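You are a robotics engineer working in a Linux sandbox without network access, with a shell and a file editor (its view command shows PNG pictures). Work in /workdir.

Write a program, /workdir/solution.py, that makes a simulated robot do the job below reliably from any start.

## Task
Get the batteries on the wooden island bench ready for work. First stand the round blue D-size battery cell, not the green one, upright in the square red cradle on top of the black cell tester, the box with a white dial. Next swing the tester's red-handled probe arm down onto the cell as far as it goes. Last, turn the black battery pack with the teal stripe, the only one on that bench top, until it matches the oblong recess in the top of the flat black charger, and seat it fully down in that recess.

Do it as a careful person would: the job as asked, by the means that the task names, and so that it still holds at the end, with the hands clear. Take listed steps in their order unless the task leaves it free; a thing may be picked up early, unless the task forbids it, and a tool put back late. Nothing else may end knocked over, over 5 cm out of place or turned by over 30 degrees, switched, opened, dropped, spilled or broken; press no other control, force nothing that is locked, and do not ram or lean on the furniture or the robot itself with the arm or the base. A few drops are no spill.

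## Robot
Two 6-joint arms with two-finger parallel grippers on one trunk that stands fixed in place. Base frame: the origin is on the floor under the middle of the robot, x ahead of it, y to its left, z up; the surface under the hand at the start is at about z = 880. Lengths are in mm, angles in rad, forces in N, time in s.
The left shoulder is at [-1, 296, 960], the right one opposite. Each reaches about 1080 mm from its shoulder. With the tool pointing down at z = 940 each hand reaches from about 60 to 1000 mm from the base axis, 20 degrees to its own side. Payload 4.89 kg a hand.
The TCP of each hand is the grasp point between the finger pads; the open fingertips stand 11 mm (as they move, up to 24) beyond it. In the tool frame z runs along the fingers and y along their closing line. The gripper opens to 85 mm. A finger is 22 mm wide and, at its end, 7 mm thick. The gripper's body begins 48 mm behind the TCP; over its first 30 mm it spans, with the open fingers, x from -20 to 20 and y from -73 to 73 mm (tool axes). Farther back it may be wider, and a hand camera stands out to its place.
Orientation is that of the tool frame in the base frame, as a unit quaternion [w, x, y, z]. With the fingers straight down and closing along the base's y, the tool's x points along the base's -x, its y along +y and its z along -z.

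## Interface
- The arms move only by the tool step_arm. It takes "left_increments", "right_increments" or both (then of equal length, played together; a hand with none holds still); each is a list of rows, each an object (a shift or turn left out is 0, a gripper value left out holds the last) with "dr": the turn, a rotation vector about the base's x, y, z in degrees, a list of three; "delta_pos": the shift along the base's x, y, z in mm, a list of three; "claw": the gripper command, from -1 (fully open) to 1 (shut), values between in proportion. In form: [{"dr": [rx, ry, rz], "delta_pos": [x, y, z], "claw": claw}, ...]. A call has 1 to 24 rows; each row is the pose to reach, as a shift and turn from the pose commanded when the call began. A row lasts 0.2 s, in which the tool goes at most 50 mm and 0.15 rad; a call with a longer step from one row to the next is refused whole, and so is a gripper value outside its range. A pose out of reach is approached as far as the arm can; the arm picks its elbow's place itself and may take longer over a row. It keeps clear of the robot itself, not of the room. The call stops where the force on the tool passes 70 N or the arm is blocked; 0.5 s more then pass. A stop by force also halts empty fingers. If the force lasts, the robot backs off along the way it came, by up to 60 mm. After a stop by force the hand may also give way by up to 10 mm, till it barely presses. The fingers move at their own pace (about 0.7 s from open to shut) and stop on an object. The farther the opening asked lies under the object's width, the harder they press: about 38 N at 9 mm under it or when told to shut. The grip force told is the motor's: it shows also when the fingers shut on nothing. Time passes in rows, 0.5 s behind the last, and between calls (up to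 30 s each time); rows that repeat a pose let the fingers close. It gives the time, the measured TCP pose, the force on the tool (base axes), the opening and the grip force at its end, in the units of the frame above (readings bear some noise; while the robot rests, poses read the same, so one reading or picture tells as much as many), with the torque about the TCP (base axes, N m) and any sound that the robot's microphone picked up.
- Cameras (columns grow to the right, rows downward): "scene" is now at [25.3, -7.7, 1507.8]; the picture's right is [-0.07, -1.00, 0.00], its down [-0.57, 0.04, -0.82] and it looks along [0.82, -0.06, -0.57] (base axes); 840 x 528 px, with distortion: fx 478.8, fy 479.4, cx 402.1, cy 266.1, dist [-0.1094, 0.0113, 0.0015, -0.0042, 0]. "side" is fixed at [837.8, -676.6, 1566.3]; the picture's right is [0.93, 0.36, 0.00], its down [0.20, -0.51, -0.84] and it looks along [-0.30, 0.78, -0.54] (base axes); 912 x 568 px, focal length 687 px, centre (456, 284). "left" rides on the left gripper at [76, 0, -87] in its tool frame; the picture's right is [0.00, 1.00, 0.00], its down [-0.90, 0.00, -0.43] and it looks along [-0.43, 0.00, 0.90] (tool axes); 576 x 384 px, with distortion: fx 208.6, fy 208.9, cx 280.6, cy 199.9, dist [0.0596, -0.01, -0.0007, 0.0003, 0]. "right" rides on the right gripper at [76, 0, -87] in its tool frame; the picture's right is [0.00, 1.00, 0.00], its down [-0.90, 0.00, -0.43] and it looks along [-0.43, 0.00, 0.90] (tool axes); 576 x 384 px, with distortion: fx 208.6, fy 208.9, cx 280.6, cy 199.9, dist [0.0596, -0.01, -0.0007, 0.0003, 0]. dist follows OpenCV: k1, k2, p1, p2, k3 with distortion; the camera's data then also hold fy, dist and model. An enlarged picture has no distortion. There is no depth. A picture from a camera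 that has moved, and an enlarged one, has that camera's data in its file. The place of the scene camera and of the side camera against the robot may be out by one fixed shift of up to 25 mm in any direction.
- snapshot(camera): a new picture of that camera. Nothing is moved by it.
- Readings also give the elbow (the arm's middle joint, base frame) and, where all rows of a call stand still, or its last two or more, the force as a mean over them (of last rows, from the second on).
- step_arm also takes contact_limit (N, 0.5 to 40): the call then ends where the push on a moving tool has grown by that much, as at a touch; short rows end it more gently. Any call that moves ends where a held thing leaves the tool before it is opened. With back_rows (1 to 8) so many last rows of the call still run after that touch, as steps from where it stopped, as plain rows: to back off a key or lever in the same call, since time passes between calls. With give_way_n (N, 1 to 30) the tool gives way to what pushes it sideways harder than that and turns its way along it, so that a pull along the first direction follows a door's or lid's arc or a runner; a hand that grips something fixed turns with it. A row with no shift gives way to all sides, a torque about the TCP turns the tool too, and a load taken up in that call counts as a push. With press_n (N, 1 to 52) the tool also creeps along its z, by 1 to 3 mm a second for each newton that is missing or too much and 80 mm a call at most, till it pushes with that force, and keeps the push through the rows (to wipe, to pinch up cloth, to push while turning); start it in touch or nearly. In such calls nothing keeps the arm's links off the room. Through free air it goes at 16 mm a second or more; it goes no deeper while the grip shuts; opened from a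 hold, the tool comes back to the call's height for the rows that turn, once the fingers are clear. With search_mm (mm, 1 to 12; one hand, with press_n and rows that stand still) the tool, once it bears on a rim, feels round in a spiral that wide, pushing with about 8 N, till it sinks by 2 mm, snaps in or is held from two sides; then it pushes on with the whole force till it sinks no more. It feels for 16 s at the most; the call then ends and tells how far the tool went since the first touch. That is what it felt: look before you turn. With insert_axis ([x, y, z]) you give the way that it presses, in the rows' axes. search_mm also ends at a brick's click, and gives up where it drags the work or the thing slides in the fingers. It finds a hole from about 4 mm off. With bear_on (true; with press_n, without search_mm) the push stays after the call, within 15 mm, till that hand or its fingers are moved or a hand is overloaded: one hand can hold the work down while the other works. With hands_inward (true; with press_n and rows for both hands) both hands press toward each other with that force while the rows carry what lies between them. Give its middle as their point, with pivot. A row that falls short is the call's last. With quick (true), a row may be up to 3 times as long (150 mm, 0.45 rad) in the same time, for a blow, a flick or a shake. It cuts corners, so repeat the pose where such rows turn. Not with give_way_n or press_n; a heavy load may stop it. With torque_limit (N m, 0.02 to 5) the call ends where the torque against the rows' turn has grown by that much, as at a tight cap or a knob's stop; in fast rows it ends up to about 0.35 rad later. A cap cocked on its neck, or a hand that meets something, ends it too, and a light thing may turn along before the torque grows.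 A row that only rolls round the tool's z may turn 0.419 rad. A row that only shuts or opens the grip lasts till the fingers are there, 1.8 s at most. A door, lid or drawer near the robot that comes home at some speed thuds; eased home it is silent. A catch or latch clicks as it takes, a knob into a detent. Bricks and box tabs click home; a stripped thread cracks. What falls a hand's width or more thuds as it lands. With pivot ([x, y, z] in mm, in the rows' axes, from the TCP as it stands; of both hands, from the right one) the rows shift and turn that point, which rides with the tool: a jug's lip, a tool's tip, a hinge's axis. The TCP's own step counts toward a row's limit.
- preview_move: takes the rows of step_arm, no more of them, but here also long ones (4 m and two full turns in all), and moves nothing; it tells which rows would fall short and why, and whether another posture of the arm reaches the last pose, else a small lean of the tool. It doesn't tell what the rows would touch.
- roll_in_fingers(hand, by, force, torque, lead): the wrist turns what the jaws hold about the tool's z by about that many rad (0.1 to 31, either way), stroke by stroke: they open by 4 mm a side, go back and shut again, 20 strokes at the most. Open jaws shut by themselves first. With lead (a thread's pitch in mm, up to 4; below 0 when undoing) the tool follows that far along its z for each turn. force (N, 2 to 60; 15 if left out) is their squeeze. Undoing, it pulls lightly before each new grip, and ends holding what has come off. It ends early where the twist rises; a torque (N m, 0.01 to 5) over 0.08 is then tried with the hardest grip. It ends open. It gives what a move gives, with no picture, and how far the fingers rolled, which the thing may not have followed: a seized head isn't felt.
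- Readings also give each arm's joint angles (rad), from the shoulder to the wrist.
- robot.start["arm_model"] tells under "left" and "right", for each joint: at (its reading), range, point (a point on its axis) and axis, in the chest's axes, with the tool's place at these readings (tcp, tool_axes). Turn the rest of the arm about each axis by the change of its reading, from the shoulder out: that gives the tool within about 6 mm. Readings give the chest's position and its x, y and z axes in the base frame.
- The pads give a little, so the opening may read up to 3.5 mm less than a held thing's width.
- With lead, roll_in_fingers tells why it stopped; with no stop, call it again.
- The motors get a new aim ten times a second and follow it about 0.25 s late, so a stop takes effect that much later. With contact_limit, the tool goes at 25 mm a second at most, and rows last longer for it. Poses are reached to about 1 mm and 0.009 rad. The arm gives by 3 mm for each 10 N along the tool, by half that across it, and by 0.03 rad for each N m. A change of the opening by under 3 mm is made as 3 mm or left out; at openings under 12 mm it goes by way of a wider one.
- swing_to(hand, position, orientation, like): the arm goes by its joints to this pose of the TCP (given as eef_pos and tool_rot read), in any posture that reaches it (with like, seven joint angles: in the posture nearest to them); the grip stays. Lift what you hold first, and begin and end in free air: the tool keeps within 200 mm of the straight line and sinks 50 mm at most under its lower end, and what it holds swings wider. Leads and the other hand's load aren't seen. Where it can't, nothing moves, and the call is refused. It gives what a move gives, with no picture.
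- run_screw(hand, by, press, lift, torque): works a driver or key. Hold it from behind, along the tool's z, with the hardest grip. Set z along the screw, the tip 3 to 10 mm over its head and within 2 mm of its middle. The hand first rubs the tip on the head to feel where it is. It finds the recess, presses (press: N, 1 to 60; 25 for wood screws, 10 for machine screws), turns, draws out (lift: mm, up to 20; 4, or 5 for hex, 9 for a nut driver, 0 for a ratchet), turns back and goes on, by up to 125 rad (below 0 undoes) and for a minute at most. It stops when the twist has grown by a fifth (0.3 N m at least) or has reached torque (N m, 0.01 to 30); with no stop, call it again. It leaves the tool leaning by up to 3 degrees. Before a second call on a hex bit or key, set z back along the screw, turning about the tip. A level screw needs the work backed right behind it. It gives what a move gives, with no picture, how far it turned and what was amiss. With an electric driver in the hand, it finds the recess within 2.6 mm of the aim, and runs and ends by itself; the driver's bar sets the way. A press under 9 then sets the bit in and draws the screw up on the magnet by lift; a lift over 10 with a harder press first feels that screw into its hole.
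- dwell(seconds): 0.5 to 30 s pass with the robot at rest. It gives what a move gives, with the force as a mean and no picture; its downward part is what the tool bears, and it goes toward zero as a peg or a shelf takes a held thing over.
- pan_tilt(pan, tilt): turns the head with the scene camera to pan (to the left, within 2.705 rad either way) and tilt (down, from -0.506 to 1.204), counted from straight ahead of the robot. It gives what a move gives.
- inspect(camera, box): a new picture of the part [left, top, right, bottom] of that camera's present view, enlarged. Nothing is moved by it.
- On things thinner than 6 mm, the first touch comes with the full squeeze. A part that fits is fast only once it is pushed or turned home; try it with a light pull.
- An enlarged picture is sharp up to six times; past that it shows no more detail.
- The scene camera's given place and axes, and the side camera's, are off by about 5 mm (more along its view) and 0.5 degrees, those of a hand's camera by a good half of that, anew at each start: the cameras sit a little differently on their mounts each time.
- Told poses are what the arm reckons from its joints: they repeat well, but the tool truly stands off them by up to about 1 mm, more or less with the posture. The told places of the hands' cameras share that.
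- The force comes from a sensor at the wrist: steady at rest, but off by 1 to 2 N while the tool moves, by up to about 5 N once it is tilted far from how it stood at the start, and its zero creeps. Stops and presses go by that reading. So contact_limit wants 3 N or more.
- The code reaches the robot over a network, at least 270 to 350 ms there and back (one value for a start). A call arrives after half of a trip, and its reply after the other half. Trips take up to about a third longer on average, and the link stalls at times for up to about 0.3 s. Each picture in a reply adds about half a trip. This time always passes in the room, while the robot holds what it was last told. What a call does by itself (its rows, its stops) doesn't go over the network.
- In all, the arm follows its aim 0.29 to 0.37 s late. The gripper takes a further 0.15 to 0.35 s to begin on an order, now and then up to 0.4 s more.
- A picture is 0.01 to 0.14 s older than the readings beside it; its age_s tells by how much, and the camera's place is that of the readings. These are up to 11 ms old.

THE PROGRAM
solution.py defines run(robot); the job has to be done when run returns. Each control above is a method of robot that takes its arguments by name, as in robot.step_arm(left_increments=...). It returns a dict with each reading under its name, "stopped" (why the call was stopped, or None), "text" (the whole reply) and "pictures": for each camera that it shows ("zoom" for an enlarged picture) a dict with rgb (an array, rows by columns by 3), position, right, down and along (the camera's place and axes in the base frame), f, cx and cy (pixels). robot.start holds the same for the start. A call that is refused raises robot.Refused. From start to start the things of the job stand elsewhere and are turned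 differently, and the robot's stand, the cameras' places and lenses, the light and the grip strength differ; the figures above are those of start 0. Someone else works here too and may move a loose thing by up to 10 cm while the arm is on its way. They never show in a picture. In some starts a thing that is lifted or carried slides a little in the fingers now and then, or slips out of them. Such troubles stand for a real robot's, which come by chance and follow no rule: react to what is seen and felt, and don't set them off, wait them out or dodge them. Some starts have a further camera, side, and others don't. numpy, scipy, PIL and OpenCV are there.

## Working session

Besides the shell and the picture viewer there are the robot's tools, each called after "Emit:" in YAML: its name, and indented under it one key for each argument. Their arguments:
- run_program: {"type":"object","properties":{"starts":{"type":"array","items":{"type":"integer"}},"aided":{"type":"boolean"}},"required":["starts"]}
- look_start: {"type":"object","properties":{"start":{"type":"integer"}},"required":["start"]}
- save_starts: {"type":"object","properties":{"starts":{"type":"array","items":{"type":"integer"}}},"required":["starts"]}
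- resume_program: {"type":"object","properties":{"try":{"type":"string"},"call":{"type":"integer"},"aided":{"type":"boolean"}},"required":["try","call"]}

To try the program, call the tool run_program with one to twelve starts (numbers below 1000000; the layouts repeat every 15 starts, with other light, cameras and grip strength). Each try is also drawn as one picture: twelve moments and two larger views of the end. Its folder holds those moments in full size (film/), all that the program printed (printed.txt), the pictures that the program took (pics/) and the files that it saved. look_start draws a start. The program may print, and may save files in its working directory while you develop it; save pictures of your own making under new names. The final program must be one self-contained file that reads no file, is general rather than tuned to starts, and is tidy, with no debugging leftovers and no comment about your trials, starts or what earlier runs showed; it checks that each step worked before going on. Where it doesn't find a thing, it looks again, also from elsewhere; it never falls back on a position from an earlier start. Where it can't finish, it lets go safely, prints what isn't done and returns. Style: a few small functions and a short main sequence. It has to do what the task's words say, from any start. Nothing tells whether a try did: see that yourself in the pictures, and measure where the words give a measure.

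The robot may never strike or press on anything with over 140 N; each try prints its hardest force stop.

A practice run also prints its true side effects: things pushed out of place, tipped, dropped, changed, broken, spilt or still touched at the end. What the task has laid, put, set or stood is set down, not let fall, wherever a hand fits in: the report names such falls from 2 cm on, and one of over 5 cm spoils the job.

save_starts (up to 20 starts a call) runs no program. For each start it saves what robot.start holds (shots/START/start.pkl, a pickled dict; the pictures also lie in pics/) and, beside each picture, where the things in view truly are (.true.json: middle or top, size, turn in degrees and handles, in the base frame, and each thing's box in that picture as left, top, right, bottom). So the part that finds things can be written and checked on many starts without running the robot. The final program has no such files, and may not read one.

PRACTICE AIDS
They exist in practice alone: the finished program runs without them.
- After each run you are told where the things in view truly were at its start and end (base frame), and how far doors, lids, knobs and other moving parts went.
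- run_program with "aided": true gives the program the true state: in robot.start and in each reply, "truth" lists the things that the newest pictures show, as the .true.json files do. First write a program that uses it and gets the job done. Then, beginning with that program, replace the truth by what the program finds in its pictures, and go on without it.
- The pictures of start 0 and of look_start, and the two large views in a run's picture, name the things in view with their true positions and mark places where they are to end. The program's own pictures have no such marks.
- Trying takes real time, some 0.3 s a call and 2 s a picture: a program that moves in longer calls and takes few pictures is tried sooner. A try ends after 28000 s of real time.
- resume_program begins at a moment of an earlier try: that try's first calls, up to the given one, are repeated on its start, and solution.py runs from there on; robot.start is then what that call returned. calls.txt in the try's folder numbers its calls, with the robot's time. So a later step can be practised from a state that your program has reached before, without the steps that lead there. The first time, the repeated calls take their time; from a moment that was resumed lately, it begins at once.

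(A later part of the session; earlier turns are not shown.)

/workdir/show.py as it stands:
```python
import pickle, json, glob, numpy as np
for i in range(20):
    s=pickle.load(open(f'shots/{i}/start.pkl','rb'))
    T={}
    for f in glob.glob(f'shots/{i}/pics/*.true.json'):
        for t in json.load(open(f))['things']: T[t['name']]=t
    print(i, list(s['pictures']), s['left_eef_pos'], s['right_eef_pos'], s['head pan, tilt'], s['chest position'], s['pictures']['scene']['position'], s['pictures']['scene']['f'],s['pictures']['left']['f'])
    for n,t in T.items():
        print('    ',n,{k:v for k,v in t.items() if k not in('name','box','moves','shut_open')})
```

View /tmp/a.png

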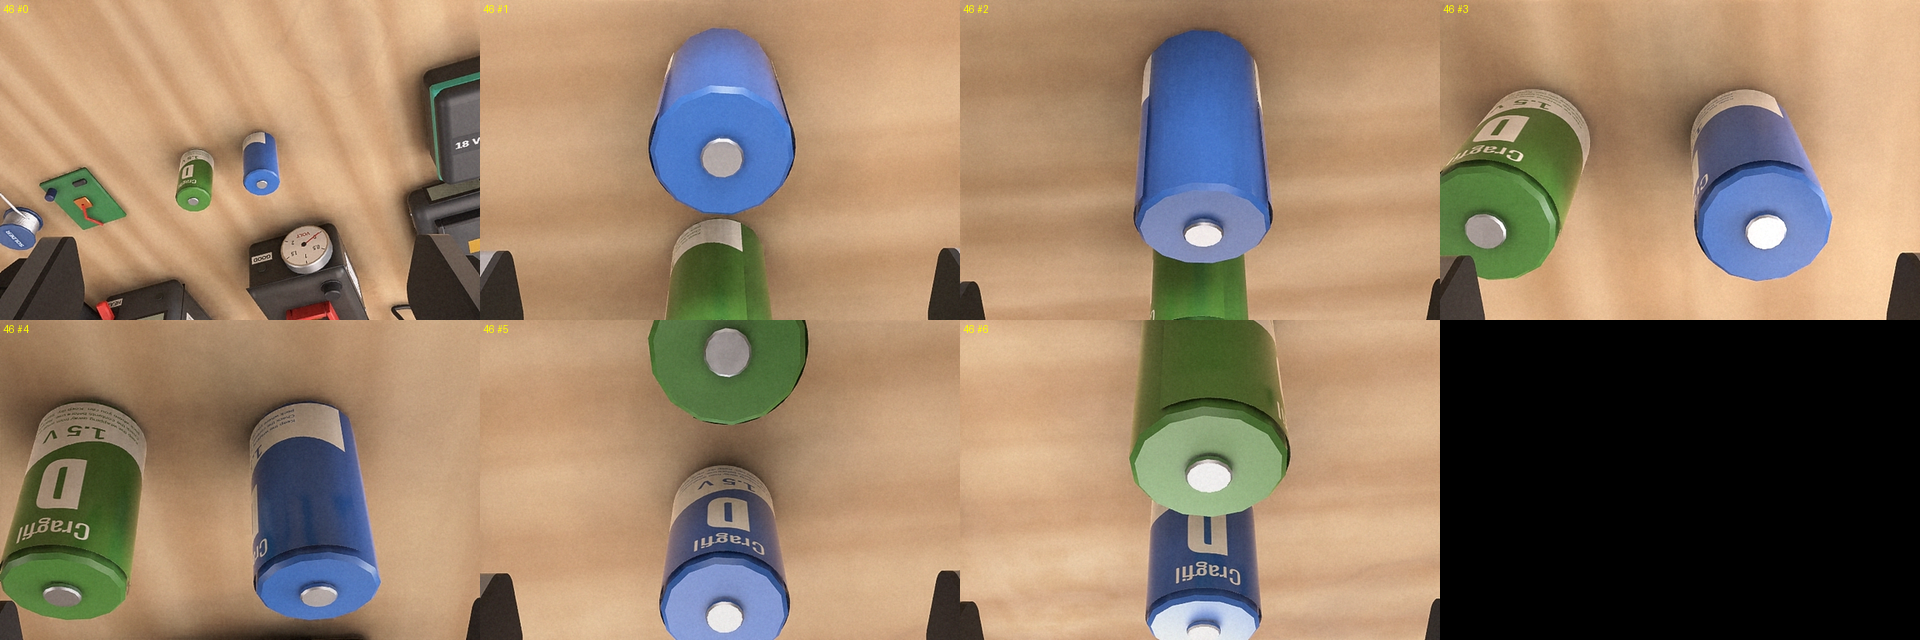

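```bash
cd /workdir && cat dev/sol.py
```

```text
"""Stand the blue cell in the tester, lower the probe onto it and seat the pack in its charger.

Poses are 4 x 4 matrices in the base frame; lengths are in mm and angles in degrees.
"""
from collections import namedtuple

import cv2
import numpy as np
from numpy.linalg import inv, norm
from scipy.ndimage import map_coordinates, maximum_filter1d
from scipy.optimize import least_squares
from scipy.spatial.transform import Rotation

BENCH = 880                          # height of the bench top
ARM_AXIS = np.array([60, -420])      # the upright axis about which the right arm swings
OPEN = 85                            # widest gap between the fingers


class Mishap(Exception):
    """Something went wrong that another attempt may put right."""


class Failure(Exception):
    """The job cannot go on."""


# ---------------------------------------------------------------- geometry

def shift(x, y, z):
    pose = np.eye(4)
    pose[:3, 3] = x, y, z
    return pose


def turn(x, y, z):
    pose = np.eye(4)
    pose[:3, :3] = cv2.Rodrigues(np.radians([x, y, z]))[0]
    return pose


def nudge(by):
    return shift(*by[:3]) @ turn(*by[3:])


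def place(pose):
    return pose[:3, 3]


def rotation(pose):
    return Rotation.from_matrix(pose[:3, :3]).as_rotvec(degrees=True)


def apply(pose, points):
    return points @ pose[:3, :3].T + place(pose)


def leaning(angle):
    """The tool pointing down and leaning towards x, with its camera behind it."""
    return turn(0, 180 - angle, 0)


def outward(point):
    """An upright frame at a point whose x leads away from the arm's axis."""
    x, y = point[:2] - ARM_AXIS
    return shift(*point) @ turn(0, 0, np.degrees(np.arctan2(y, x)))


def facing_out(pose):
    """Of the two poses of an oblong thing, the one whose x leads away from the arm."""
    return pose if pose[:3, 0] @ outward(place(pose))[:3, 0] > 0 else pose @ turn(0, 0, 180)


# ---------------------------------------------------------------- what the things look like

def block(x, y, low, high):
    return np.array([(a, b, z) for a in (-x, x) for b in (-y, y) for z in (low, high)], float)


def rod(radius, low, high):
    angles = np.linspace(0, 2 * np.pi, 32, endpoint=False)
    return np.array([(radius * np.cos(a), radius * np.sin(a), z) for a in angles for z in (low, high)])


def stances(heights, yaws, pitch=0):
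    return [shift(0, 0, BENCH + height) @ turn(0, 0, yaw) @ turn(0, pitch, 0) for height in heights for yaw in yaws]


# A part is a convex shape of one colour; a flat one shows only from the side that it faces.
Part = namedtuple("Part", "colour points faces", defaults=[None])
# A thing is sought by its first part, in the given stances, confirmed by its signs and measured by all its parts.
Thing = namedtuple("Thing", "name parts signs stances width height", defaults=[None, None])

HINGE = shift(41, 0, 62)             # the probe's hinge, from the floor of the cradle
HANDLE = Part("red", rod(6.25, 64, 125))
CELL_BODY = Part("blue", np.vstack([rod(16.7, -28.5, 26.5), rod(15, -30, 28)]))
STRIPE = [Part("teal", apply(turn(0, 0, yaw), block(0, half, 3.5, 13) + (out, 0, 0)), turn(0, 0, yaw)[:3, 0])
          for yaw, out, half in ((0, 53.3, 34.7), (90, 34.7, 53.3), (180, 53.3, 34.7), (270, 34.7, 53.3))]

CRADLE = Thing("the tester's cradle", [Part("red", block(25.5, 25.5, 1.2, 15.5))],
               [[Part("red", apply(HINGE, HANDLE.points))]], stances([75], range(0, 360, 5)))
RECESS = Thing("the charger's recess", [Part("gold", block(11, 14.5, 0.2, 0.3))],
               [[Part("black", block(60, 45, 0, 1))]], stances([40], range(0, 180, 10)))
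CELL = Thing("the blue cell", [CELL_BODY, Part("steel", rod(4.7, 29.5, 30), (0, 0, 1))],
             [[CELL_BODY]], stances([30, 70, 105], [0]), 33, 60)
PACK = Thing("the battery pack", [Part("white", block(3.1, 22.8, 27, 27.1))] + STRIPE,
             [[Part("black", block(48, 30, 25, 26))], STRIPE], stances([26, 66], range(0, 180, 5)), 70, 52)

HUES = {"red": (335, 14, 0.33, 60), "blue": (195, 265, 0.15, 30),        # first and last hue, least saturation
        "teal": (125, 190, 0.2, 45), "wood": (14, 70, 0.2, 70)}          # and least brightness
MARKS = {"gold": (36, 5, 70), "white": (5, 9, 45)}    # bright on dark: greatest width, gap bridged, least contrast
TINTS = {"red": (1, -2, 1), "blue": (-1, 0, 1), "teal": (-1, 2, -1), "gold": (2, 0, -1), "steel": (1, 0, -1)}

# How far a pose may be off along and about its own axes.
ROUGH, FLAT, LOOSE, GRIPPED = (15, 15, 0, 0, 0, 6), (5, 5, 0, 0, 0, 3), (5, 5, 5, 3, 3, 3), (3, 2, 8, 1, 2, 1)
NUDGES = np.random.default_rng(0).normal(size=(3000, 6))


# ---------------------------------------------------------------- seeing

def camera_pose(picture):
    pose = np.eye(4)
    pose[:3] = np.transpose([picture[key] for key in ("right", "down", "along", "position")])
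    return pose


class View:
    """An undistorted picture of the surroundings of a target point, with its camera's pose."""

    def __init__(self, picture, target, correction=np.eye(4)):
        self.rgb = cv2.GaussianBlur(picture["rgb"].astype(np.float32), (0, 0), 0.7)
        self.focal, self.centre = picture["f"], np.array([picture["cx"], picture["cy"]])
        self.camera = camera_pose(picture) @ correction
        self.scale = self.focal / apply(inv(self.camera), target)[2]
        self.masks = {}

    def project(self, points):
        seen = apply(inv(self.camera), points)
        return self.centre + self.focal * seen[..., :2] / seen[..., 2:]

    def on_level(self, pixel, height):
        ray = self.camera[:3, :3] @ np.append(pixel - self.centre, self.focal)
        return place(self.camera) + ray * (height - self.camera[2, 3]) / ray[2]

    def mask(self, colour):
        if colour not in self.masks:
            hue, saturation, value = cv2.split(cv2.cvtColor(self.rgb, cv2.COLOR_RGB2HSV))
            if colour in HUES:
                first, last, palest, darkest = HUES[colour]
                found = ((hue - first) % 360 < (last - first) % 360) & (saturation > palest) & (value > darkest)
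            elif colour in MARKS:
                width, gap, contrast = MARKS[colour]
                wide, near, bridge = (np.ones((int(size * self.scale + 1) | 1,) * 2) for size in (width, 4, gap))
                above = cv2.morphologyEx(self.tint("gold"), cv2.MORPH_TOPHAT, wide)
                found = above > np.maximum(cv2.dilate(above, near) / 2, contrast)
                found = cv2.morphologyEx(found.astype(np.uint8), cv2.MORPH_CLOSE, bridge)
            else:
                found = (saturation < 0.3) & (value < 190) | (value < 60)
            self.masks[colour] = found.astype(np.uint8)
        return self.masks[colour]

    def tint(self, colour):
        """A grey picture that is bright where the colour is."""
        if colour in TINTS:
            return self.rgb @ np.float32(TINTS[colour])
        return cv2.GaussianBlur(self.mask(colour) * np.float32(100), (0, 0), 1)

    def showing(self, parts, pose):
        eye = apply(inv(pose), place(self.camera))
        return [part for part in parts
                if part.faces is None or np.dot(part.faces, eye - part.points[0]) > 0.2 * norm(eye)]

    def outline(self, part, pose):
        """The corners of a part's outline, in the thing's frame and in the picture."""
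        pixels = self.project(apply(pose, part.points)).astype(np.float32)
        corners = cv2.convexHull(pixels, returnPoints=False)[:, 0]
        return part.points[corners], pixels[corners]

    def cover(self, parts, pose):
        """The share of some like-coloured parts that does show that colour."""
        inside = np.zeros(self.rgb.shape[:2], np.uint8)
        for part in self.showing(parts, pose):
            cv2.fillConvexPoly(inside, np.rint(self.outline(part, pose)[1]).astype(np.int32), 1)
        return cv2.mean(self.mask(parts[0].colour), inside)[0]

    def profiles(self, part, pose, steps):
        """Points along a part's outline, their normals and how its tint drops at steps along each normal."""
        corners, pixels = self.outline(part, pose)
        sides = np.roll(pixels, -1, axis=0) - pixels
        lengths = norm(sides, axis=1)
        index = np.interp(np.arange(0.5, lengths.sum() - 0.5, self.scale),
                          np.append(0, lengths.cumsum()), np.arange(len(sides) + 1))
        side, share = index.astype(int), index[:, None] % 1
        points = corners[side] * (1 - share) + np.roll(corners, -1, axis=0)[side] * share
        normals = sides[side] @ [[0, -1], [1, 0]] / lengths[side, None]
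        lines = self.project(apply(pose, points))[:, None] + steps[:, None] * normals[:, None]
        level = map_coordinates(self.tint(part.colour), [lines[..., 1], lines[..., 0]], order=1, cval=np.nan)
        return points, normals, np.nan_to_num(level[:, :-6] - level[:, 6:])

    def edges(self, parts, pose, slack, within):
        """Match outlines to colour edges: all together by trying nudges, then each point by itself."""
        far = int(2 * (2 * max(slack) + within) * self.scale) + 6
        steps = np.arange(-far, far + 1) / 2
        profiles = [self.profiles(part, pose, steps) for part in self.showing(parts, pose)]
        points, normals, drop = map(np.concatenate, zip(*profiles))
        steps, pixels = steps[3:-3], self.project(apply(pose, points))
        slopes = [((self.project(apply(pose @ nudge(unit), points)) - pixels) * normals).sum(axis=1)
                  for unit in np.eye(6)]
        offsets = (NUDGES * slack @ slopes).clip(steps[0], steps[-1])
        votes = maximum_filter1d(drop.clip(15, 45), int(2 * within * self.scale) | 1)
        votes = votes[np.arange(len(points)), np.rint(2 * (offsets - steps[0])).astype(int)].sum(axis=1)
        expected = offsets[np.argmax(votes - 100 * (NUDGES ** 2).sum(axis=1))]
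        near = abs(steps - expected[:, None]) <= within * self.scale + 0.5
        peaks = drop * (near & (drop >= maximum_filter1d(drop, 3)))
        pixels += steps[peaks.argmax(axis=1), None] * normals
        hit = peaks.max(axis=1) > 25
        return points[hit], normals[hit], pixels[hit], hit.mean()


def middle(polygon):
    moments = cv2.moments(polygon)
    return np.array([moments["m10"], moments["m01"]]) / max(moments["m00"], 1e-6)


def match(view, thing, patch, stance):
    """Slide a stance under a coloured patch of the picture; gives how well it explains the patch, and the pose."""
    part = thing.parts[0]
    level = apply(stance, part.points.mean(axis=0))[2]
    target = view.on_level(middle(patch), level)
    if target[0] < 100 or norm(target[:2]) > 1100:
        return 0, stance
    pose = shift(*target[:2], 0) @ stance
    pose = shift(*target - view.on_level(middle(view.outline(part, pose)[1]), level)) @ pose
    outline = view.outline(part, pose)[1]
    shared = cv2.intersectConvexConvex(patch, outline)[0]
    score = shared / (cv2.contourArea(patch) + cv2.contourArea(outline) - shared)
    for sign in thing.signs:
        score *= view.cover(sign, pose) if score > 0.2 else 0
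    return score, pose


def spot(view, thing):
    """Rough poses of a thing in a picture, the likeliest first."""
    found = []
    for contour in cv2.findContours(view.mask(thing.parts[0].colour), cv2.RETR_LIST, cv2.CHAIN_APPROX_SIMPLE)[0]:
        patch = cv2.convexHull(contour).astype(np.float32)
        if 60 < cv2.contourArea(patch) / view.scale ** 2 < 8000:
            found.append(max((match(view, thing, patch, stance) for stance in thing.stances), key=lambda m: m[0]))
    return [pose for score, pose in sorted(found, key=lambda m: -m[0])[:3] if score > 0.15]


def fit(views, parts, pose, slack, mount_slack=0):
    """Adjust a pose, and the camera's mount if that has slack, till the parts' outlines lie on colour edges.

    Gives the share of the outlines that met an edge, the pose and the mount's correction.
    """
    def posed(view, change):
        camera = view.camera @ nudge(change[6:] * mount_slack)
        return view.camera @ inv(camera) @ pose @ nudge(change[:6] * slack)

    def misfit(change, edges, limit):
        gaps = [((view.project(apply(posed(view, change), points)) - pixels) * normals).sum(axis=1) / view.scale
                for view, (points, normals, pixels, _) in zip(views, edges)]
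        return np.append(limit * np.tanh(np.concatenate(gaps) / limit), 1.5 * change)

    change = np.zeros(12)
    for search, within in ((1, 2.5), (0.3, 1.5), (0, 1.5), (0, 1)):
        edges = [view.edges(parts, posed(view, change), np.multiply(search, slack), within) for view in views]
        change = least_squares(misfit, change, args=(edges, within), ftol=1e-4).x
    met = np.mean([share for *_, share in edges])
    return met, pose @ nudge(change[:6] * slack), nudge(change[6:] * mount_slack)


def recognise(view, parts, guesses, slack, least):
    """The best of some guesses, refined, or None if none has the right outline and colour."""
    fits = [fit([view], parts, guess, slack)[:2] for guess in guesses]
    fits = [(met, pose) for met, pose in fits if met >= least and view.cover(parts[:1], pose) > 0.25]
    return max(fits, key=lambda f: f[0])[1] if fits else None


# ---------------------------------------------------------------- the robot

class Worker:
    """The right arm with its hand camera, and the head."""

    def __init__(self, robot):
        self.robot, self.reply = robot, robot.start
        self.lens = robot.start["pictures"]["right"]
        self.mount = inv(self.pose) @ camera_pose(self.lens)
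        self.correction = np.eye(4)
        self.last_seen = {}

    @property
    def pose(self):
        pose = shift(*self.reply["right_eef_pos"])
        pose[:3, :3] = Rotation.from_quat(np.roll(self.reply["right_tool_rot"], -1)).as_matrix()
        return pose

    def follow(self, poses, **options):
        """Pass through closely spaced poses; tells whether a touch ended the move."""
        for first in range(0, len(poses), 24):
            start = self.pose
            rows = [{"delta_pos": (place(pose) - place(start)).tolist(), "dr": rotation(pose @ inv(start)).tolist()}
                    for pose in poses[first:first + 24]]
            self.reply = self.robot.step_arm(right_increments=rows, **options)
            if self.reply["stopped"]:
                if "as much as was asked" in self.reply["stopped"]:
                    return True
                raise Mishap(self.reply["stopped"])
        if norm(place(self.pose) - place(poses[-1])) > 10:
            raise Mishap("a place is out of reach")
        return False

    def move(self, goal, step=45, **options):
        """Go straight to a pose, turning by way of the wrist's middle position."""
        neutral = outward(place(goal)) @ leaning(0)
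        neutral[:3, 3] = 0
        start, end = (np.append(place(pose), rotation(pose @ inv(neutral))) for pose in (self.pose, goal))
        count = int(max(norm(end[:3] - start[:3]) / step, norm(end[3:] - start[3:]) / 7)) + 1
        return self.follow([nudge(by) @ neutral for by in np.linspace(start, end, count + 1)[1:]], **options)

    def rise(self, height):
        if self.pose[2, 3] < height - 5:
            self.move(shift(0, 0, height - self.pose[2, 3]) @ self.pose)

    def grip(self, gap):
        self.reply = self.robot.step_arm(right_increments=[{"claw": 1 - 2 * gap / OPEN}])

    def holds(self, thing):
        return abs(self.reply["right_finger_gap"] - thing.width + 1) < 3 and self.reply["right_finger_force"] > 10

    def clear_left_arm(self):
        way = np.subtract((380, 330, 1300), self.reply["left_eef_pos"])
        shares = np.linspace(0, 1, int(norm(way) / 45) + 2)[1:]
        self.reply = self.robot.step_arm(left_increments=[{"delta_pos": (way * share).tolist()} for share in shares])

    def look(self, target, radius):
        """An enlarged picture from the hand of what lies within a radius of the target."""
        seen = apply(inv(self.pose @ self.mount), target)
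        size = np.array(self.lens["rgb"].shape[1::-1])
        half = size / 2 * np.clip(2 * radius * self.lens["f"] / seen[2] / size[1], 1 / 6, 1)
        pixel = self.lens["f"] * seen[:2] / seen[2] + (self.lens["cx"], self.lens["cy"])
        pixel = pixel.clip(half, size - half)
        reply = self.robot.inspect(camera="right", box=[int(edge) for edge in (*pixel - half, *pixel + half)])
        return View(reply["pictures"]["zoom"], target, self.correction)

    def overlook(self, target):
        """Look at the surroundings of a point from high above the things on the bench."""
        back = max(200, norm(target[:2] - ARM_AXIS) - 700)
        self.rise(BENCH + 170)
        self.move(outward(target) @ shift(-back, 0, BENCH + 300 - target[2]) @ leaning(15))
        return self.look(target, 160)

    def scan(self, pan, tilt):
        """A picture from the head, with the hand out of the way."""
        self.rise(BENCH + 170)
        self.move(shift(380, -380, 1300) @ leaning(0))
        self.reply = self.robot.pan_tilt(pan=pan, tilt=tilt)
        picture = self.robot.inspect(camera="scene", box=[150, 99, 675, 429])["pictures"]["zoom"]
        return View(picture, np.add(picture["position"], np.multiply(picture["along"], 900)))


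# ---------------------------------------------------------------- finding and measuring

HEAD_POSES = [(pan, tilt) for tilt in (0.68, 1.0) for pan in (-0.1, -0.6, 0.4)]


def survey(worker):
    """Note from the head roughly where everything is."""
    worker.clear_left_arm()
    view = worker.scan(*HEAD_POSES[0])
    for thing in (CRADLE, RECESS, CELL, PACK):
        worker.last_seen[thing.name] = spot(view, thing)


def guesses(worker, thing):
    """Where to look for a thing: where it last was, where the head sees it, then all over the bench."""
    yield from worker.last_seen[thing.name]
    for head_pose in HEAD_POSES:
        yield from spot(worker.scan(*head_pose), thing)
    for x, y in ((550, -300), (550, 0), (750, 150), (800, -100), (800, -400)):
        yield shift(x, y, 0) @ thing.stances[0]


def locate(worker, thing):
    """Find a thing with the hand camera; gives its pose and the picture."""
    for guess in guesses(worker, thing):
        view = worker.overlook(place(guess))
        pose = recognise(view, thing.parts, spot(view, thing) + [guess], ROUGH, 0.6)
        if pose is not None:
            worker.last_seen[thing.name] = [pose]
            return pose, view
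    raise Failure(f"{thing.name} is nowhere to be seen")


def calibrate(worker):
    """Find how the hand camera sits on its mount, from the charger's contacts seen from several sides."""
    for _ in range(3):
        recess, views = locate(worker, RECESS)[0], []
        for roll, distance, aside in ((0, 200, 0), (-100, 110, 0), (0, 85, 50), (100, 110, 0)):
            above = outward(place(recess)) @ shift(0, aside, 0) @ leaning(20)
            worker.move(above @ turn(0, 0, roll) @ shift(0, 0, -distance))
            views.append(worker.look(place(recess), 32))
        met, recess, correction = fit(views, RECESS.parts, recess, (8, 8, 3, 0, 0, 4), (4, 4, 5, 0.4, 0.4, 0.4))
        if met > 0.7:
            worker.correction, worker.last_seen[RECESS.name] = correction, [recess]
            return
    raise Failure("the hand camera could not be checked against the charger")


def measure(worker, holder):
    """The exact pose of the cradle or the recess, with x leading to its back."""
    for _ in range(3):
        pose = locate(worker, holder)[0]
        pose = facing_out(pose) if holder is RECESS else pose
        worker.move(pose @ shift(-40, 0, 110) @ leaning(22))
        pose = recognise(worker.look(place(pose), 48), holder.parts, [pose], FLAT, 0.6)
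        if pose is not None:
            worker.last_seen[holder.name] = [pose]
            return pose
    raise Failure(f"{holder.name} could not be measured")


def confirm(worker, thing, pose, slack):
    """Measure from close by a thing that should be about at a pose."""
    pose = recognise(worker.look(place(pose), 0.6 * (thing.width + thing.height)), thing.parts, [pose], slack, 0.35)
    if pose is None:
        raise Mishap(f"{thing.name} is not where it should be")
    worker.last_seen[thing.name] = [pose]
    return pose


# ---------------------------------------------------------------- handling the cell and the pack

def roomiest(view, pose):
    """Turn the pose of a standing cell so that fingers and camera come down over bare wood."""
    sweep = np.array([(x, side * y, z) for x in (-12, 0, 12) for side in (-1, 1)
                      for y, z in ((30, 10), (34, 25), (40, 25), (46, 25), (58, 45), (70, 50))] + [(-103, 0, 45)])

    def crowding(yaw):
        columns, rows = view.project(apply(outward(place(pose)) @ turn(0, 0, yaw), sweep)).T
        return 1 - map_coordinates(view.mask("wood"), [rows, columns], order=0).mean() + abs(yaw - 20) / 1000

    return outward(place(pose)) @ turn(0, 0, min(range(-70, 71, 10), key=crowding))


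def pick(worker, thing):
    """Grasp a thing once it keeps still; gives its pose in the tool's frame."""
    pose, view = locate(worker, thing)
    if thing is CELL:
        pose, grasp = roomiest(view, pose), shift(0, 0, 13) @ leaning(22)
    else:
        pose, grasp = facing_out(pose), shift(0, 0, 11) @ leaning(15)
    worker.move(shift(0, 0, 120) @ pose @ grasp)
    worker.grip(min(thing.width + 23, OPEN))
    for _ in range(4):
        worker.move(shift(0, 0, 55) @ pose @ grasp)
        before, pose = pose, confirm(worker, thing, pose, LOOSE)
        if norm(place(pose) - place(before)) < 3:
            break
    else:
        raise Mishap(f"{thing.name} does not keep still")
    if worker.move(pose @ grasp, contact_limit=6):
        raise Mishap(f"the fingers met something beside {thing.name}")
    before, pose = pose, confirm(worker, thing, pose, LOOSE)
    if norm(place(pose) - place(before)) > 4:
        raise Mishap(f"{thing.name} was moved")
    worker.grip(0)
    return in_hand(worker, thing, inv(worker.pose) @ pose)


def in_hand(worker, thing, held):
    """Check the grip and see how the thing sits in it now."""
    worker.last_seen[thing.name] = [shift(*place(worker.pose)[:2], 0) @ thing.stances[0]]
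    if not worker.holds(thing):
        raise Mishap(f"{thing.name} is not in the fingers")
    return inv(worker.pose) @ confirm(worker, thing, worker.pose @ held, GRIPPED)


def route(origin, seat):
    """Poses that take a thing up, round the front of its holder and over its seat."""
    height = max(seat[2, 3], origin[2, 3]) + 40
    ahead, aside, _ = apply(inv(seat), place(origin))
    front = [seat @ shift(-min(160, abs(aside) / 2 + 40), 0, 0)] if np.hypot(ahead, aside) > 80 else []
    return [shift(0, 0, height - pose[2, 3]) @ pose for pose in [origin] + front + [seat]]


def carry(worker, thing, held, poses):
    for pose in poses:
        worker.move(pose @ inv(held), step=25)
        held = in_hand(worker, thing, held)
    return held


def seated(pose, seat):
    *aside, above = apply(inv(seat), place(pose))
    return norm(aside) < 7 and abs(above) < 4 and pose[:3, 2] @ seat[:3, 2] > np.cos(np.radians(5))


def lower(worker, thing, held, seat):
    """Lower a held thing till it touches; tells whether it went all the way into its seat."""
    for _ in range(2):
        worker.move(shift(0, 0, 30) @ seat @ inv(held))
        touched = worker.move(shift(0, 0, -10) @ seat @ inv(held), contact_limit=12 if thing is PACK else 6)
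        held = in_hand(worker, thing, held)
        if touched and seated(worker.pose @ held, seat):
            return True
        held = carry(worker, thing, held, [shift(0, 0, 30) @ worker.pose @ held])
    return False


def release(worker, thing):
    """Open the fingers and draw them back."""
    worker.grip(min(thing.width + 17, OPEN))
    worker.move(worker.pose @ shift(0, 0, -70))
    worker.grip(OPEN)


def recover(worker, thing):
    """Get the hand empty and clear, setting down first whatever it still holds."""
    try:
        if worker.holds(thing):
            worker.move(shift(0, 0, BENCH + 20 - worker.pose[2, 3]) @ worker.pose, contact_limit=6)
    except Mishap:
        pass
    release(worker, thing)


def transfer(worker, thing, holder):
    """Bring a thing into its holder, starting over after a slip or a miss; gives the holder's pose."""
    floor = measure(worker, holder)
    for _ in range(8):
        seat = floor @ shift(0, 0, thing.height / 2)
        try:
            held = pick(worker, thing)
            origin = worker.pose @ held
            way = route(origin, seat)
            held = carry(worker, thing, held, way)
            if lower(worker, thing, held, seat):
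                release(worker, thing)
                if seated(confirm(worker, thing, seat, GRIPPED), seat):
                    return floor
            else:
                lower(worker, thing, carry(worker, thing, held, way[::-1]), origin)
                recover(worker, thing)
                floor = measure(worker, holder)
        except Mishap as mishap:
            print(f"Starting over: {mishap}")
            recover(worker, thing)
    raise Failure(f"{thing.name} would not go into {holder.name}")


# ---------------------------------------------------------------- the probe

def probe_angle(worker, cradle):
    """How far the probe is swung down from upright."""
    hinge = cradle @ HINGE
    worker.rise(BENCH + 200)
    worker.move(cradle @ shift(-90, 0, 230) @ leaning(35))
    worker.grip(OPEN)
    view = worker.look(apply(hinge, (-35, 0, 45)), 120)
    swung = [hinge @ turn(0, -angle, 0) for angle in range(0, 91, 15)]
    pose = recognise(view, [HANDLE], swung, (1, 1.5, 0.5, 0, 6, 0), 0.5)
    if pose is None:
        raise Failure("the probe's handle is not to be seen")
    return -rotation(inv(hinge) @ pose)[1]


def pushing(cradle, angle):
    """The tool's pose with its shut fingertips on the back of the handle, swung down by an angle."""
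    lean, radius = np.interp(angle, (30, 80), (45, 20)), np.interp(angle, (30, 80), (112, 95))
    tips = apply(HINGE @ turn(0, -angle, 0), (6.3, 0, radius))
    return cradle @ shift(*tips) @ leaning(lean) @ shift(-11, 0, -24)


def lower_probe(worker, cradle):
    """Push the probe down along its arc till it rests on the cell."""
    angle = probe_angle(worker, cradle)
    for _ in range(3):
        behind = min(angle, 85) - 11
        worker.grip(0)
        worker.move(shift(0, 0, 30) @ pushing(cradle, behind))
        worker.move(pushing(cradle, behind), step=15)
        worker.follow([pushing(cradle, swung) for swung in np.arange(behind, 80, 4)])
        touched = worker.follow([pushing(cradle, swung) for swung in range(80, 99, 3)], contact_limit=5)
        worker.rise(worker.pose[2, 3] + 60)
        angle = probe_angle(worker, cradle)
        if touched and angle > 85:
            return
    raise Failure("the probe does not stay down on the cell")


# ---------------------------------------------------------------- the job

def run(robot):
    worker = Worker(robot)
    to_do = ["standing the blue cell in the cradle", "lowering the probe onto it", "seating the pack in the charger"]
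    try:
        survey(worker)
        calibrate(worker)
        cradle = transfer(worker, CELL, CRADLE)
        to_do.pop(0)
        lower_probe(worker, cradle)
        to_do.pop(0)
        transfer(worker, PACK, RECESS)
        to_do.pop(0)
    except (Failure, Mishap, robot.Refused) as trouble:
        print(f"Stopped, as {trouble}. Not done: {'; '.join(to_do)}.")
    worker.rise(BENCH + 220)
```

```bash
cd /workdir && cat dev/tail.py dev/build.sh dev/show.py dev/ld.py; ls runs; ls dev
```

```text
# ======== development wrapper
import pickle as _pk, traceback as _tb
_LOG, _SHOTS, _T, _CTX = [], [], {}, []
_W = [None]
def _fmt(p):
    if p is None: return 'None'
    return '(%.1f %.1f %.1f yaw %.1f tilt %.1f)' % (*p[:3, 3], np.degrees(np.arctan2(p[1, 0], p[0, 0])), np.degrees(np.arccos(np.clip(p[2, 2], -1, 1))))
def _log(*a):
    t = _W[0].reply['clock'] if _W[0] else 0
    _LOG.append('%6.1f %s%s' % (t, ' ' * len(_CTX), ' '.join(str(x) for x in a)))
_print = print
def print(*a):
    _log('PRINT', *a); _print('%.0f' % _W[0].reply['clock'], *[str(x)[:150] for x in a])
class _Robot:
    def __init__(s, r):
        s._r = r; s.start = r.start; s.Refused = r.Refused
        if 'right' not in r.start['pictures']: s.start = dict(r.start, pictures=r.snapshot(camera='right')['pictures'])
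        for t in r.start.get('truth', []): _T[t['name']] = t
    def __getattr__(s, name):
        f = getattr(s._r, name)
        def call(**kw):
            r = f(**kw)
            for t in r.get('truth', []) or []: _T[t['name']] = t
            if name == 'inspect':
                pic = dict(r['pictures']['zoom']); pic['png'] = cv2.imencode('.png', pic.pop('rgb'))[1]
                w = _W[0]
                _SHOTS.append(dict(tag='/'.join(_CTX), cam=kw['camera'], pic=pic, pose=w.pose, corr=w.correction, gap=w.reply['right_finger_gap'], T=dict(_T), fits=[]))
            if name == 'step_arm' and (r['stopped'] or 'contact_limit' in kw or 'heard' in r['text']):
                _log('arm', r['stopped'], r['right_eef_pos'], r['right_wrist_force'], r['right_finger_gap'], [l for l in r['text'].split('\n') if 'heard' in l])
            return r
        return call
def _wrap(name):
    f = globals()[name]
    def g(*a, **k):
        th = [x.name.split()[-1] for x in a if isinstance(x, Thing)]
        _CTX.append(name + (':' + th[0] if th else ''))
        try: return f(*a, **k)
        except Exception as e:
            if not getattr(e, '_l', 0): _log('RAISE', _CTX[-1], e); e._l = 1
            raise
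        finally: _CTX.pop()
    globals()[name] = g
for _n in 'survey calibrate locate measure pick carry lower release recover transfer probe_angle lower_probe'.split(): _wrap(_n)
_fit = fit
def fit(views, parts, pose, slack, *a):
    out = _fit(views, parts, pose, slack, *a)
    name = {'blue': 'blue d cell', 'white': 'battery pack', 'gold': 'charger dock', 'red': 'cell tester cradle'}[parts[0].colour]
    err = ''
    if parts[0] is HANDLE: err = 'true %s' % _T.get('cell tester probe', {}).get('now')
    elif name in _T:
        t = _T[name]; err = 'err %s tilt %s' % (np.round(place(out[1]) - t.get('centre', t.get('top')), 1), t.get('tilt'))
    _log('#%d' % (len(_SHOTS) - 1), '/'.join(_CTX[-2:]), parts[0].colour, 'met %.2f cov %.2f' % (out[0], views[-1].cover(parts[:1], out[1])), _fmt(out[1]), 'moved %.1f' % norm(place(out[1]) - place(pose)), err)
    if a: _log('mount', np.round(place(out[2]), 1), np.round(rotation(out[2]), 2))
    _SHOTS[-1]['fits'].append(dict(parts=[tuple(p) for p in parts], guess=pose, slack=slack, met=out[0], pose=out[1]))
    return out
_View = View.__init__
def _vi(s, picture, target, *a):
    _View(s, picture, target, *a); _SHOTS[-1]['target'] = np.array(target)
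View.__init__ = _vi
_Worker = Worker.__init__
def _wi(s, r): _W[0] = s; _Worker(s, r)
Worker.__init__ = _wi
_run = run
def run(robot):
    try: _run(_Robot(robot))
    except Exception: _print(_tb.format_exc()[-600:]); _log(_tb.format_exc())
    finally:
        _log('end'); open('log.txt', 'w').write('\n'.join(_LOG) + '\n'); _pk.dump(_SHOTS, open('shots.pkl', 'wb'))
cd /workdir; cat dev/sol.py dev/tail.py "$@" > solution.py; python -c "import solution"
import sys; sys.path.insert(0,'/workdir/dev')
from ld import *; from sol import *
def view(s): return View(s['pic'],s['target'],s['corr'] if s['cam']=='right' else np.eye(4))
def draw(s,edges=True):
    v=view(s); im=s['pic']['rgb'].copy()
    if s['fits']:
        f=max(s['fits'],key=lambda f:f['met']); parts=[Part(*p) for p in f['parts']]
        for part in v.showing(parts,f['pose']):
            cv2.polylines(im,[(v.outline(part,f['pose'])[1]*16).astype(np.int32)],True,(0,255,0),1,cv2.LINE_AA,4)
        if edges:
            for q in v.edges(parts,f['pose'],np.zeros(6),1)[2][::2]: cv2.circle(im,tuple((q*16).astype(int)),16,(255,255,0),-1,cv2.LINE_AA,4)
    return im
if __name__=='__main__':
    I=[];L=[]
    for a in sys.argv[3:]:
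        run,idx=a.split(':'); S=load(run)
        for i in (range(len(S)) if idx=='' else eval('np.r_[%s]'%idx.replace('-',':'))):
            if i<len(S): I.append(draw(S[i])); L.append(f"{run[9:]} #{i} "+'/'.join(S[i]['tag'].split('/')[-2:]))
    mont(I,'/tmp/a.png',int(sys.argv[1]),int(sys.argv[2]),L)
import pickle, cv2, glob, sys, numpy as np
sys.path.insert(0,'/workdir/dev')
from mont import mont
def load(run):
    S=pickle.load(open(glob.glob(f'/workdir/runs/{run}*/shots.pkl')[0],'rb'))
    for s in S:
        s['pic']['rgb']=cv2.imdecode(s['pic'].pop('png'),1)
    return S
002_start0
003_start0
004_start11
004_start2
004_start4
004_start6
004_start8
004_start9
005_start20
005_start21
005_start22
005_start23
005_start24
005_start25
005_start26
005_start27
005_start28
005_start29
005_start30
005_start31
006_start45
006_start46
006_start47
006_start48
007_start46
008_start46
009_start46
aided1.py
base.py
build.sh
ld.py
mont.py
p1.py
show.py
sol.py
tail.py
vis.py
```

```bash
cd /workdir && cat runs/006_start46/log.txt | cut -c1-200 | head -90; sed -n 40,75p runs/006_start46/calls.txt | cut -c1-200
```

```text
   9.0   #1 calibrate/locate:recess gold met 1.00 cov 0.93 (675.9 110.4 920.0 yaw 45.5 tilt 0.0) moved 0.2 err [-1.1 -0.6  0. ] tilt None
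   9.0   #1 calibrate/locate:recess gold met 0.08 cov 0.46 (579.9 401.3 920.0 yaw 29.5 tilt 0.0) moved 7.3 err [-97.1 290.3   0. ] tilt None
   9.0   #1 calibrate/locate:recess gold met 0.24 cov 0.35 (595.5 37.2 920.0 yaw 44.9 tilt 0.0) moved 3.1 err [-81.5 -73.8   0. ] tilt None
   9.0   #1 calibrate/locate:recess gold met 1.00 cov 0.93 (675.9 110.4 920.0 yaw 44.8 tilt 0.0) moved 11.8 err [-1.1 -0.6 -0. ] tilt None
  24.8  #5 calibrate gold met 0.94 cov 0.90 (677.8 111.0 920.8 yaw 45.3 tilt 0.0) moved 2.1 err [ 0.8 -0.   0.8] tilt None
  24.8  mount [-0.9  0.7  2.6] [-0.14 -0.06  0.04]
  30.0    #6 measure:cradle/locate:cradle red met 0.56 cov 0.63 (833.8 -16.0 955.0 yaw 45.6 tilt 0.0) moved 11.2 err [9.8 9.  0. ] tilt None
  30.0    #6 measure:cradle/locate:cradle red met 1.00 cov 0.77 (825.2 -24.6 955.0 yaw 45.0 tilt 0.0) moved 1.4 err [1.2 0.4 0. ] tilt None
  30.0    #6 measure:cradle/locate:cradle red met 1.00 cov 0.77 (825.2 -24.6 955.0 yaw 45.0 tilt 0.0) moved 19.0 err [1.2 0.4 0. ] tilt None
  32.6   #7 transfer:cell/measure:cradle red met 0.97 cov 0.71 (825.4 -24.4 955.0 yaw 45.1 tilt 0.0) moved 0.4 err [1.4 0.6 0. ] tilt None
  36.1    #8 pick:cell/locate:cell blue met 0.86 cov 0.81 (638.3 -228.9 910.0 yaw 2.9 tilt 0.0) moved 3.0 err [ 1.3 -0.9  0. ] tilt 0
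  36.1    #8 pick:cell/locate:cell blue met 0.86 cov 0.81 (638.2 -228.9 910.0 yaw 0.2 tilt 0.0) moved 15.9 err [ 1.2 -0.9  0. ] tilt 0
  42.0   #9 transfer:cell/pick:cell blue met 0.00 cov 0.00 (638.3 -228.9 910.0 yaw 38.3 tilt 0.0) moved 0.0 err [-15.7 -85.9   0. ] tilt 0
  42.0   RAISE pick:cell the blue cell is not where it should be
  42.0  PRINT Starting over: the blue cell is not where it should be
  50.2    #10 pick:cell/locate:cell blue met 0.88 cov 0.76 (653.5 -144.0 910.0 yaw -4.1 tilt 0.0) moved 4.7 err [-0.5 -1.   0. ] tilt 0
  50.2    #10 pick:cell/locate:cell blue met 0.00 cov 0.00 (638.3 -228.9 910.0 yaw 2.9 tilt 0.0) moved 0.0 err [-15.7 -85.9   0. ] tilt 0
  56.0   #11 transfer:cell/pick:cell blue met 0.84 cov 0.83 (656.2 -141.9 908.9 yaw 44.9 tilt 1.1) moved 3.6 err [ 2.2  1.1 -1.1] tilt 0
  57.7   #12 transfer:cell/pick:cell blue met 0.84 cov 0.84 (656.2 -141.5 908.7 yaw 45.0 tilt 1.4) moved 0.5 err [ 2.2  1.5 -1.3] tilt 0
  57.7   arm None [655.2, -141.7, 921.8] [-0.3, -0.1, 0.4] 56.6 []
  61.4   #13 transfer:cell/pick:cell blue met 0.85 cov 0.80 (655.5 -142.4 910.1 yaw 44.8 tilt 0.3) moved 1.8 err [1.5 0.6 0.1] tilt 0
  63.6   #14 transfer:cell/pick:cell blue met 0.68 cov 0.79 (656.1 -142.0 909.9 yaw 44.8 tilt 0.6) moved 0.7 err [ 2.1  1.  -0.1] tilt 0
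  63.6   arm stopped in row 5 (right hand): the held thing left the tool; the commanded pose is now the measured one [655.3, -142.0, 1026.3] [-0.2, -0.2, -0.3] 0.0 []
  66.0   RAISE carry:cell stopped in row 5 (right hand): the held thing left the tool; the commanded pose is now the measured one
  66.0  PRINT Starting over: stopped in row 5 (right hand): the held thing left the tool; the commanded pose is now the measured one
  72.9    #15 pick:cell/locate:cell blue met 0.85 cov 0.77 (655.2 -145.0 910.0 yaw 2.8 tilt 0.0) moved 3.8 err [ 1.2 -1.   0. ] tilt 0
  72.9    #15 pick:cell/locate:cell blue met 0.84 cov 0.77 (655.4 -144.9 909.9 yaw 41.9 tilt 0.6) moved 3.0 err [ 1.4 -0.9 -0.1] tilt 0
  78.8   #16 transfer:cell/pick:cell blue met 0.78 cov 0.78 (655.8 -143.4 909.8 yaw 54.9 tilt 0.7) moved 1.8 err [ 1.8  0.6 -0.2] tilt 0
  78.8   arm None [655.8, -143.7, 922.1] [0.1, -0.3, 0.2] 56.6 []
  82.5   #17 transfer:cell/pick:cell blue met 0.80 cov 0.75 (655.3 -143.9 910.2 yaw 54.8 tilt 0.4) moved 0.9 err [1.3 0.1 0.2] tilt 0
  85.4   #18 transfer:cell/pick:cell blue met 0.53 cov 0.73 (655.9 -144.7 910.3 yaw 54.8 tilt 0.6) moved 1.0 err [0.9 0.3 0.3] tilt 0
  87.8   RAISE carry:cell the blue cell is not in the fingers
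  87.8  PRINT Starting over: the blue cell is not in the fingers
  94.8    #19 pick:cell/locate:cell blue met 0.14 cov 0.43 (659.4 -165.4 910.0 yaw 0.0 tilt 0.0) moved 14.1 err [-20.6   6.6  13. ] tilt 90
  94.8    #19 pick:cell/locate:cell blue met 0.09 cov 0.15 (656.4 -141.3 910.0 yaw 0.2 tilt 0.0) moved 2.1 err [-23.6  30.7  13. ] tilt 90
 101.1    #21 pick:cell/locate:cell blue met 0.15 cov 0.45 (664.1 -169.8 910.0 yaw -0.0 tilt 0.0) moved 8.5 err [-15.9   2.2  13. ] tilt 90
 101.1    #21 pick:cell/locate:cell blue met 0.18 cov 0.39 (677.1 -157.5 910.0 yaw 0.1 tilt 0.0) moved 10.8 err [-2.9 14.5 13. ] tilt 90
 107.8    #23 pick:cell/locate:cell blue met 0.31 cov 0.51 (660.0 -191.5 910.0 yaw 0.4 tilt 0.0) moved 19.1 err [-20.  -19.5  13. ] tilt 90
 107.8    #23 pick:cell/locate:cell blue met 0.22 cov 0.40 (674.4 -158.6 910.0 yaw 0.2 tilt 0.0) moved 9.7 err [-5.6 13.4 13. ] tilt 90
 114.8    #25 pick:cell/locate:cell blue met 0.29 cov 0.50 (659.9 -191.9 910.0 yaw 0.4 tilt 0.0) moved 19.0 err [-20.1 -19.9  13. ] tilt 90
 114.8    #25 pick:cell/locate:cell blue met 0.19 cov 0.40 (677.0 -157.6 910.0 yaw 0.4 tilt 0.0) moved 10.2 err [-3.  14.4 13. ] tilt 90
 119.0    #26 pick:cell/locate:cell blue met 0.02 cov 0.00 (825.6 620.9 950.0 yaw -0.0 tilt 0.0) moved 7.6 err [145.6 792.9  53. ] tilt 90
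 127.2    #28 pick:cell/locate:cell blue met 0.29 cov 0.50 (659.6 -191.8 910.0 yaw 0.4 tilt 0.0) moved 19.1 err [-20.4 -19.8  13. ] tilt 90
 127.2    #28 pick:cell/locate:cell blue met 0.20 cov 0.40 (675.5 -158.0 910.0 yaw -0.1 tilt 0.0) moved 11.5 err [-4.5 14.  13. ] tilt 90
 129.9    RAISE locate:cell a place is out of reach
 129.9  PRINT Starting over: a place is out of reach
 133.5    RAISE release:cell a place is out of reach
 133.5 PRINT Stopped, as a place is out of reach. Not done: standing the blue cell in the cradle; lowering the probe onto it; seating the pack in the charger.
 133.5 end
40 63.6 s step_arm
41 64.0 s inspect
42 66.0 s step_arm
43 67.7 s step_arm
44 69.0 s step_arm
45 70.8 s step_arm
46 72.9 s step_arm
47 73.2 s inspect
48 75.7 s step_arm
49 77.4 s step_arm
50 78.8 s step_arm
51 79.1 s inspect
52 82.5 s step_arm
53 82.8 s inspect
54 85.4 s step_arm
55 85.7 s inspect
56 87.8 s step_arm
57 89.8 s step_arm
58 91.1 s step_arm
59 92.9 s step_arm
60 94.8 s step_arm
61 95.1 s inspect
62 97.3 s step_arm
63 98.7 s pan_tilt
64 99.0 s inspect
65 101.1 s step_arm
66 101.5 s inspect
67 103.7 s step_arm
68 105.3 s pan_tilt
69 105.6 s inspect
70 107.8 s step_arm
71 108.1 s inspect
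72 110.3 s step_arm
73 112.3 s pan_tilt
74 112.6 s inspect
75 114.8 s step_arm
```

```bash
cd /workdir && python dev/show.py 3 620 006_start46:17,19,21,23,25,28
```

```text
(no output)
```

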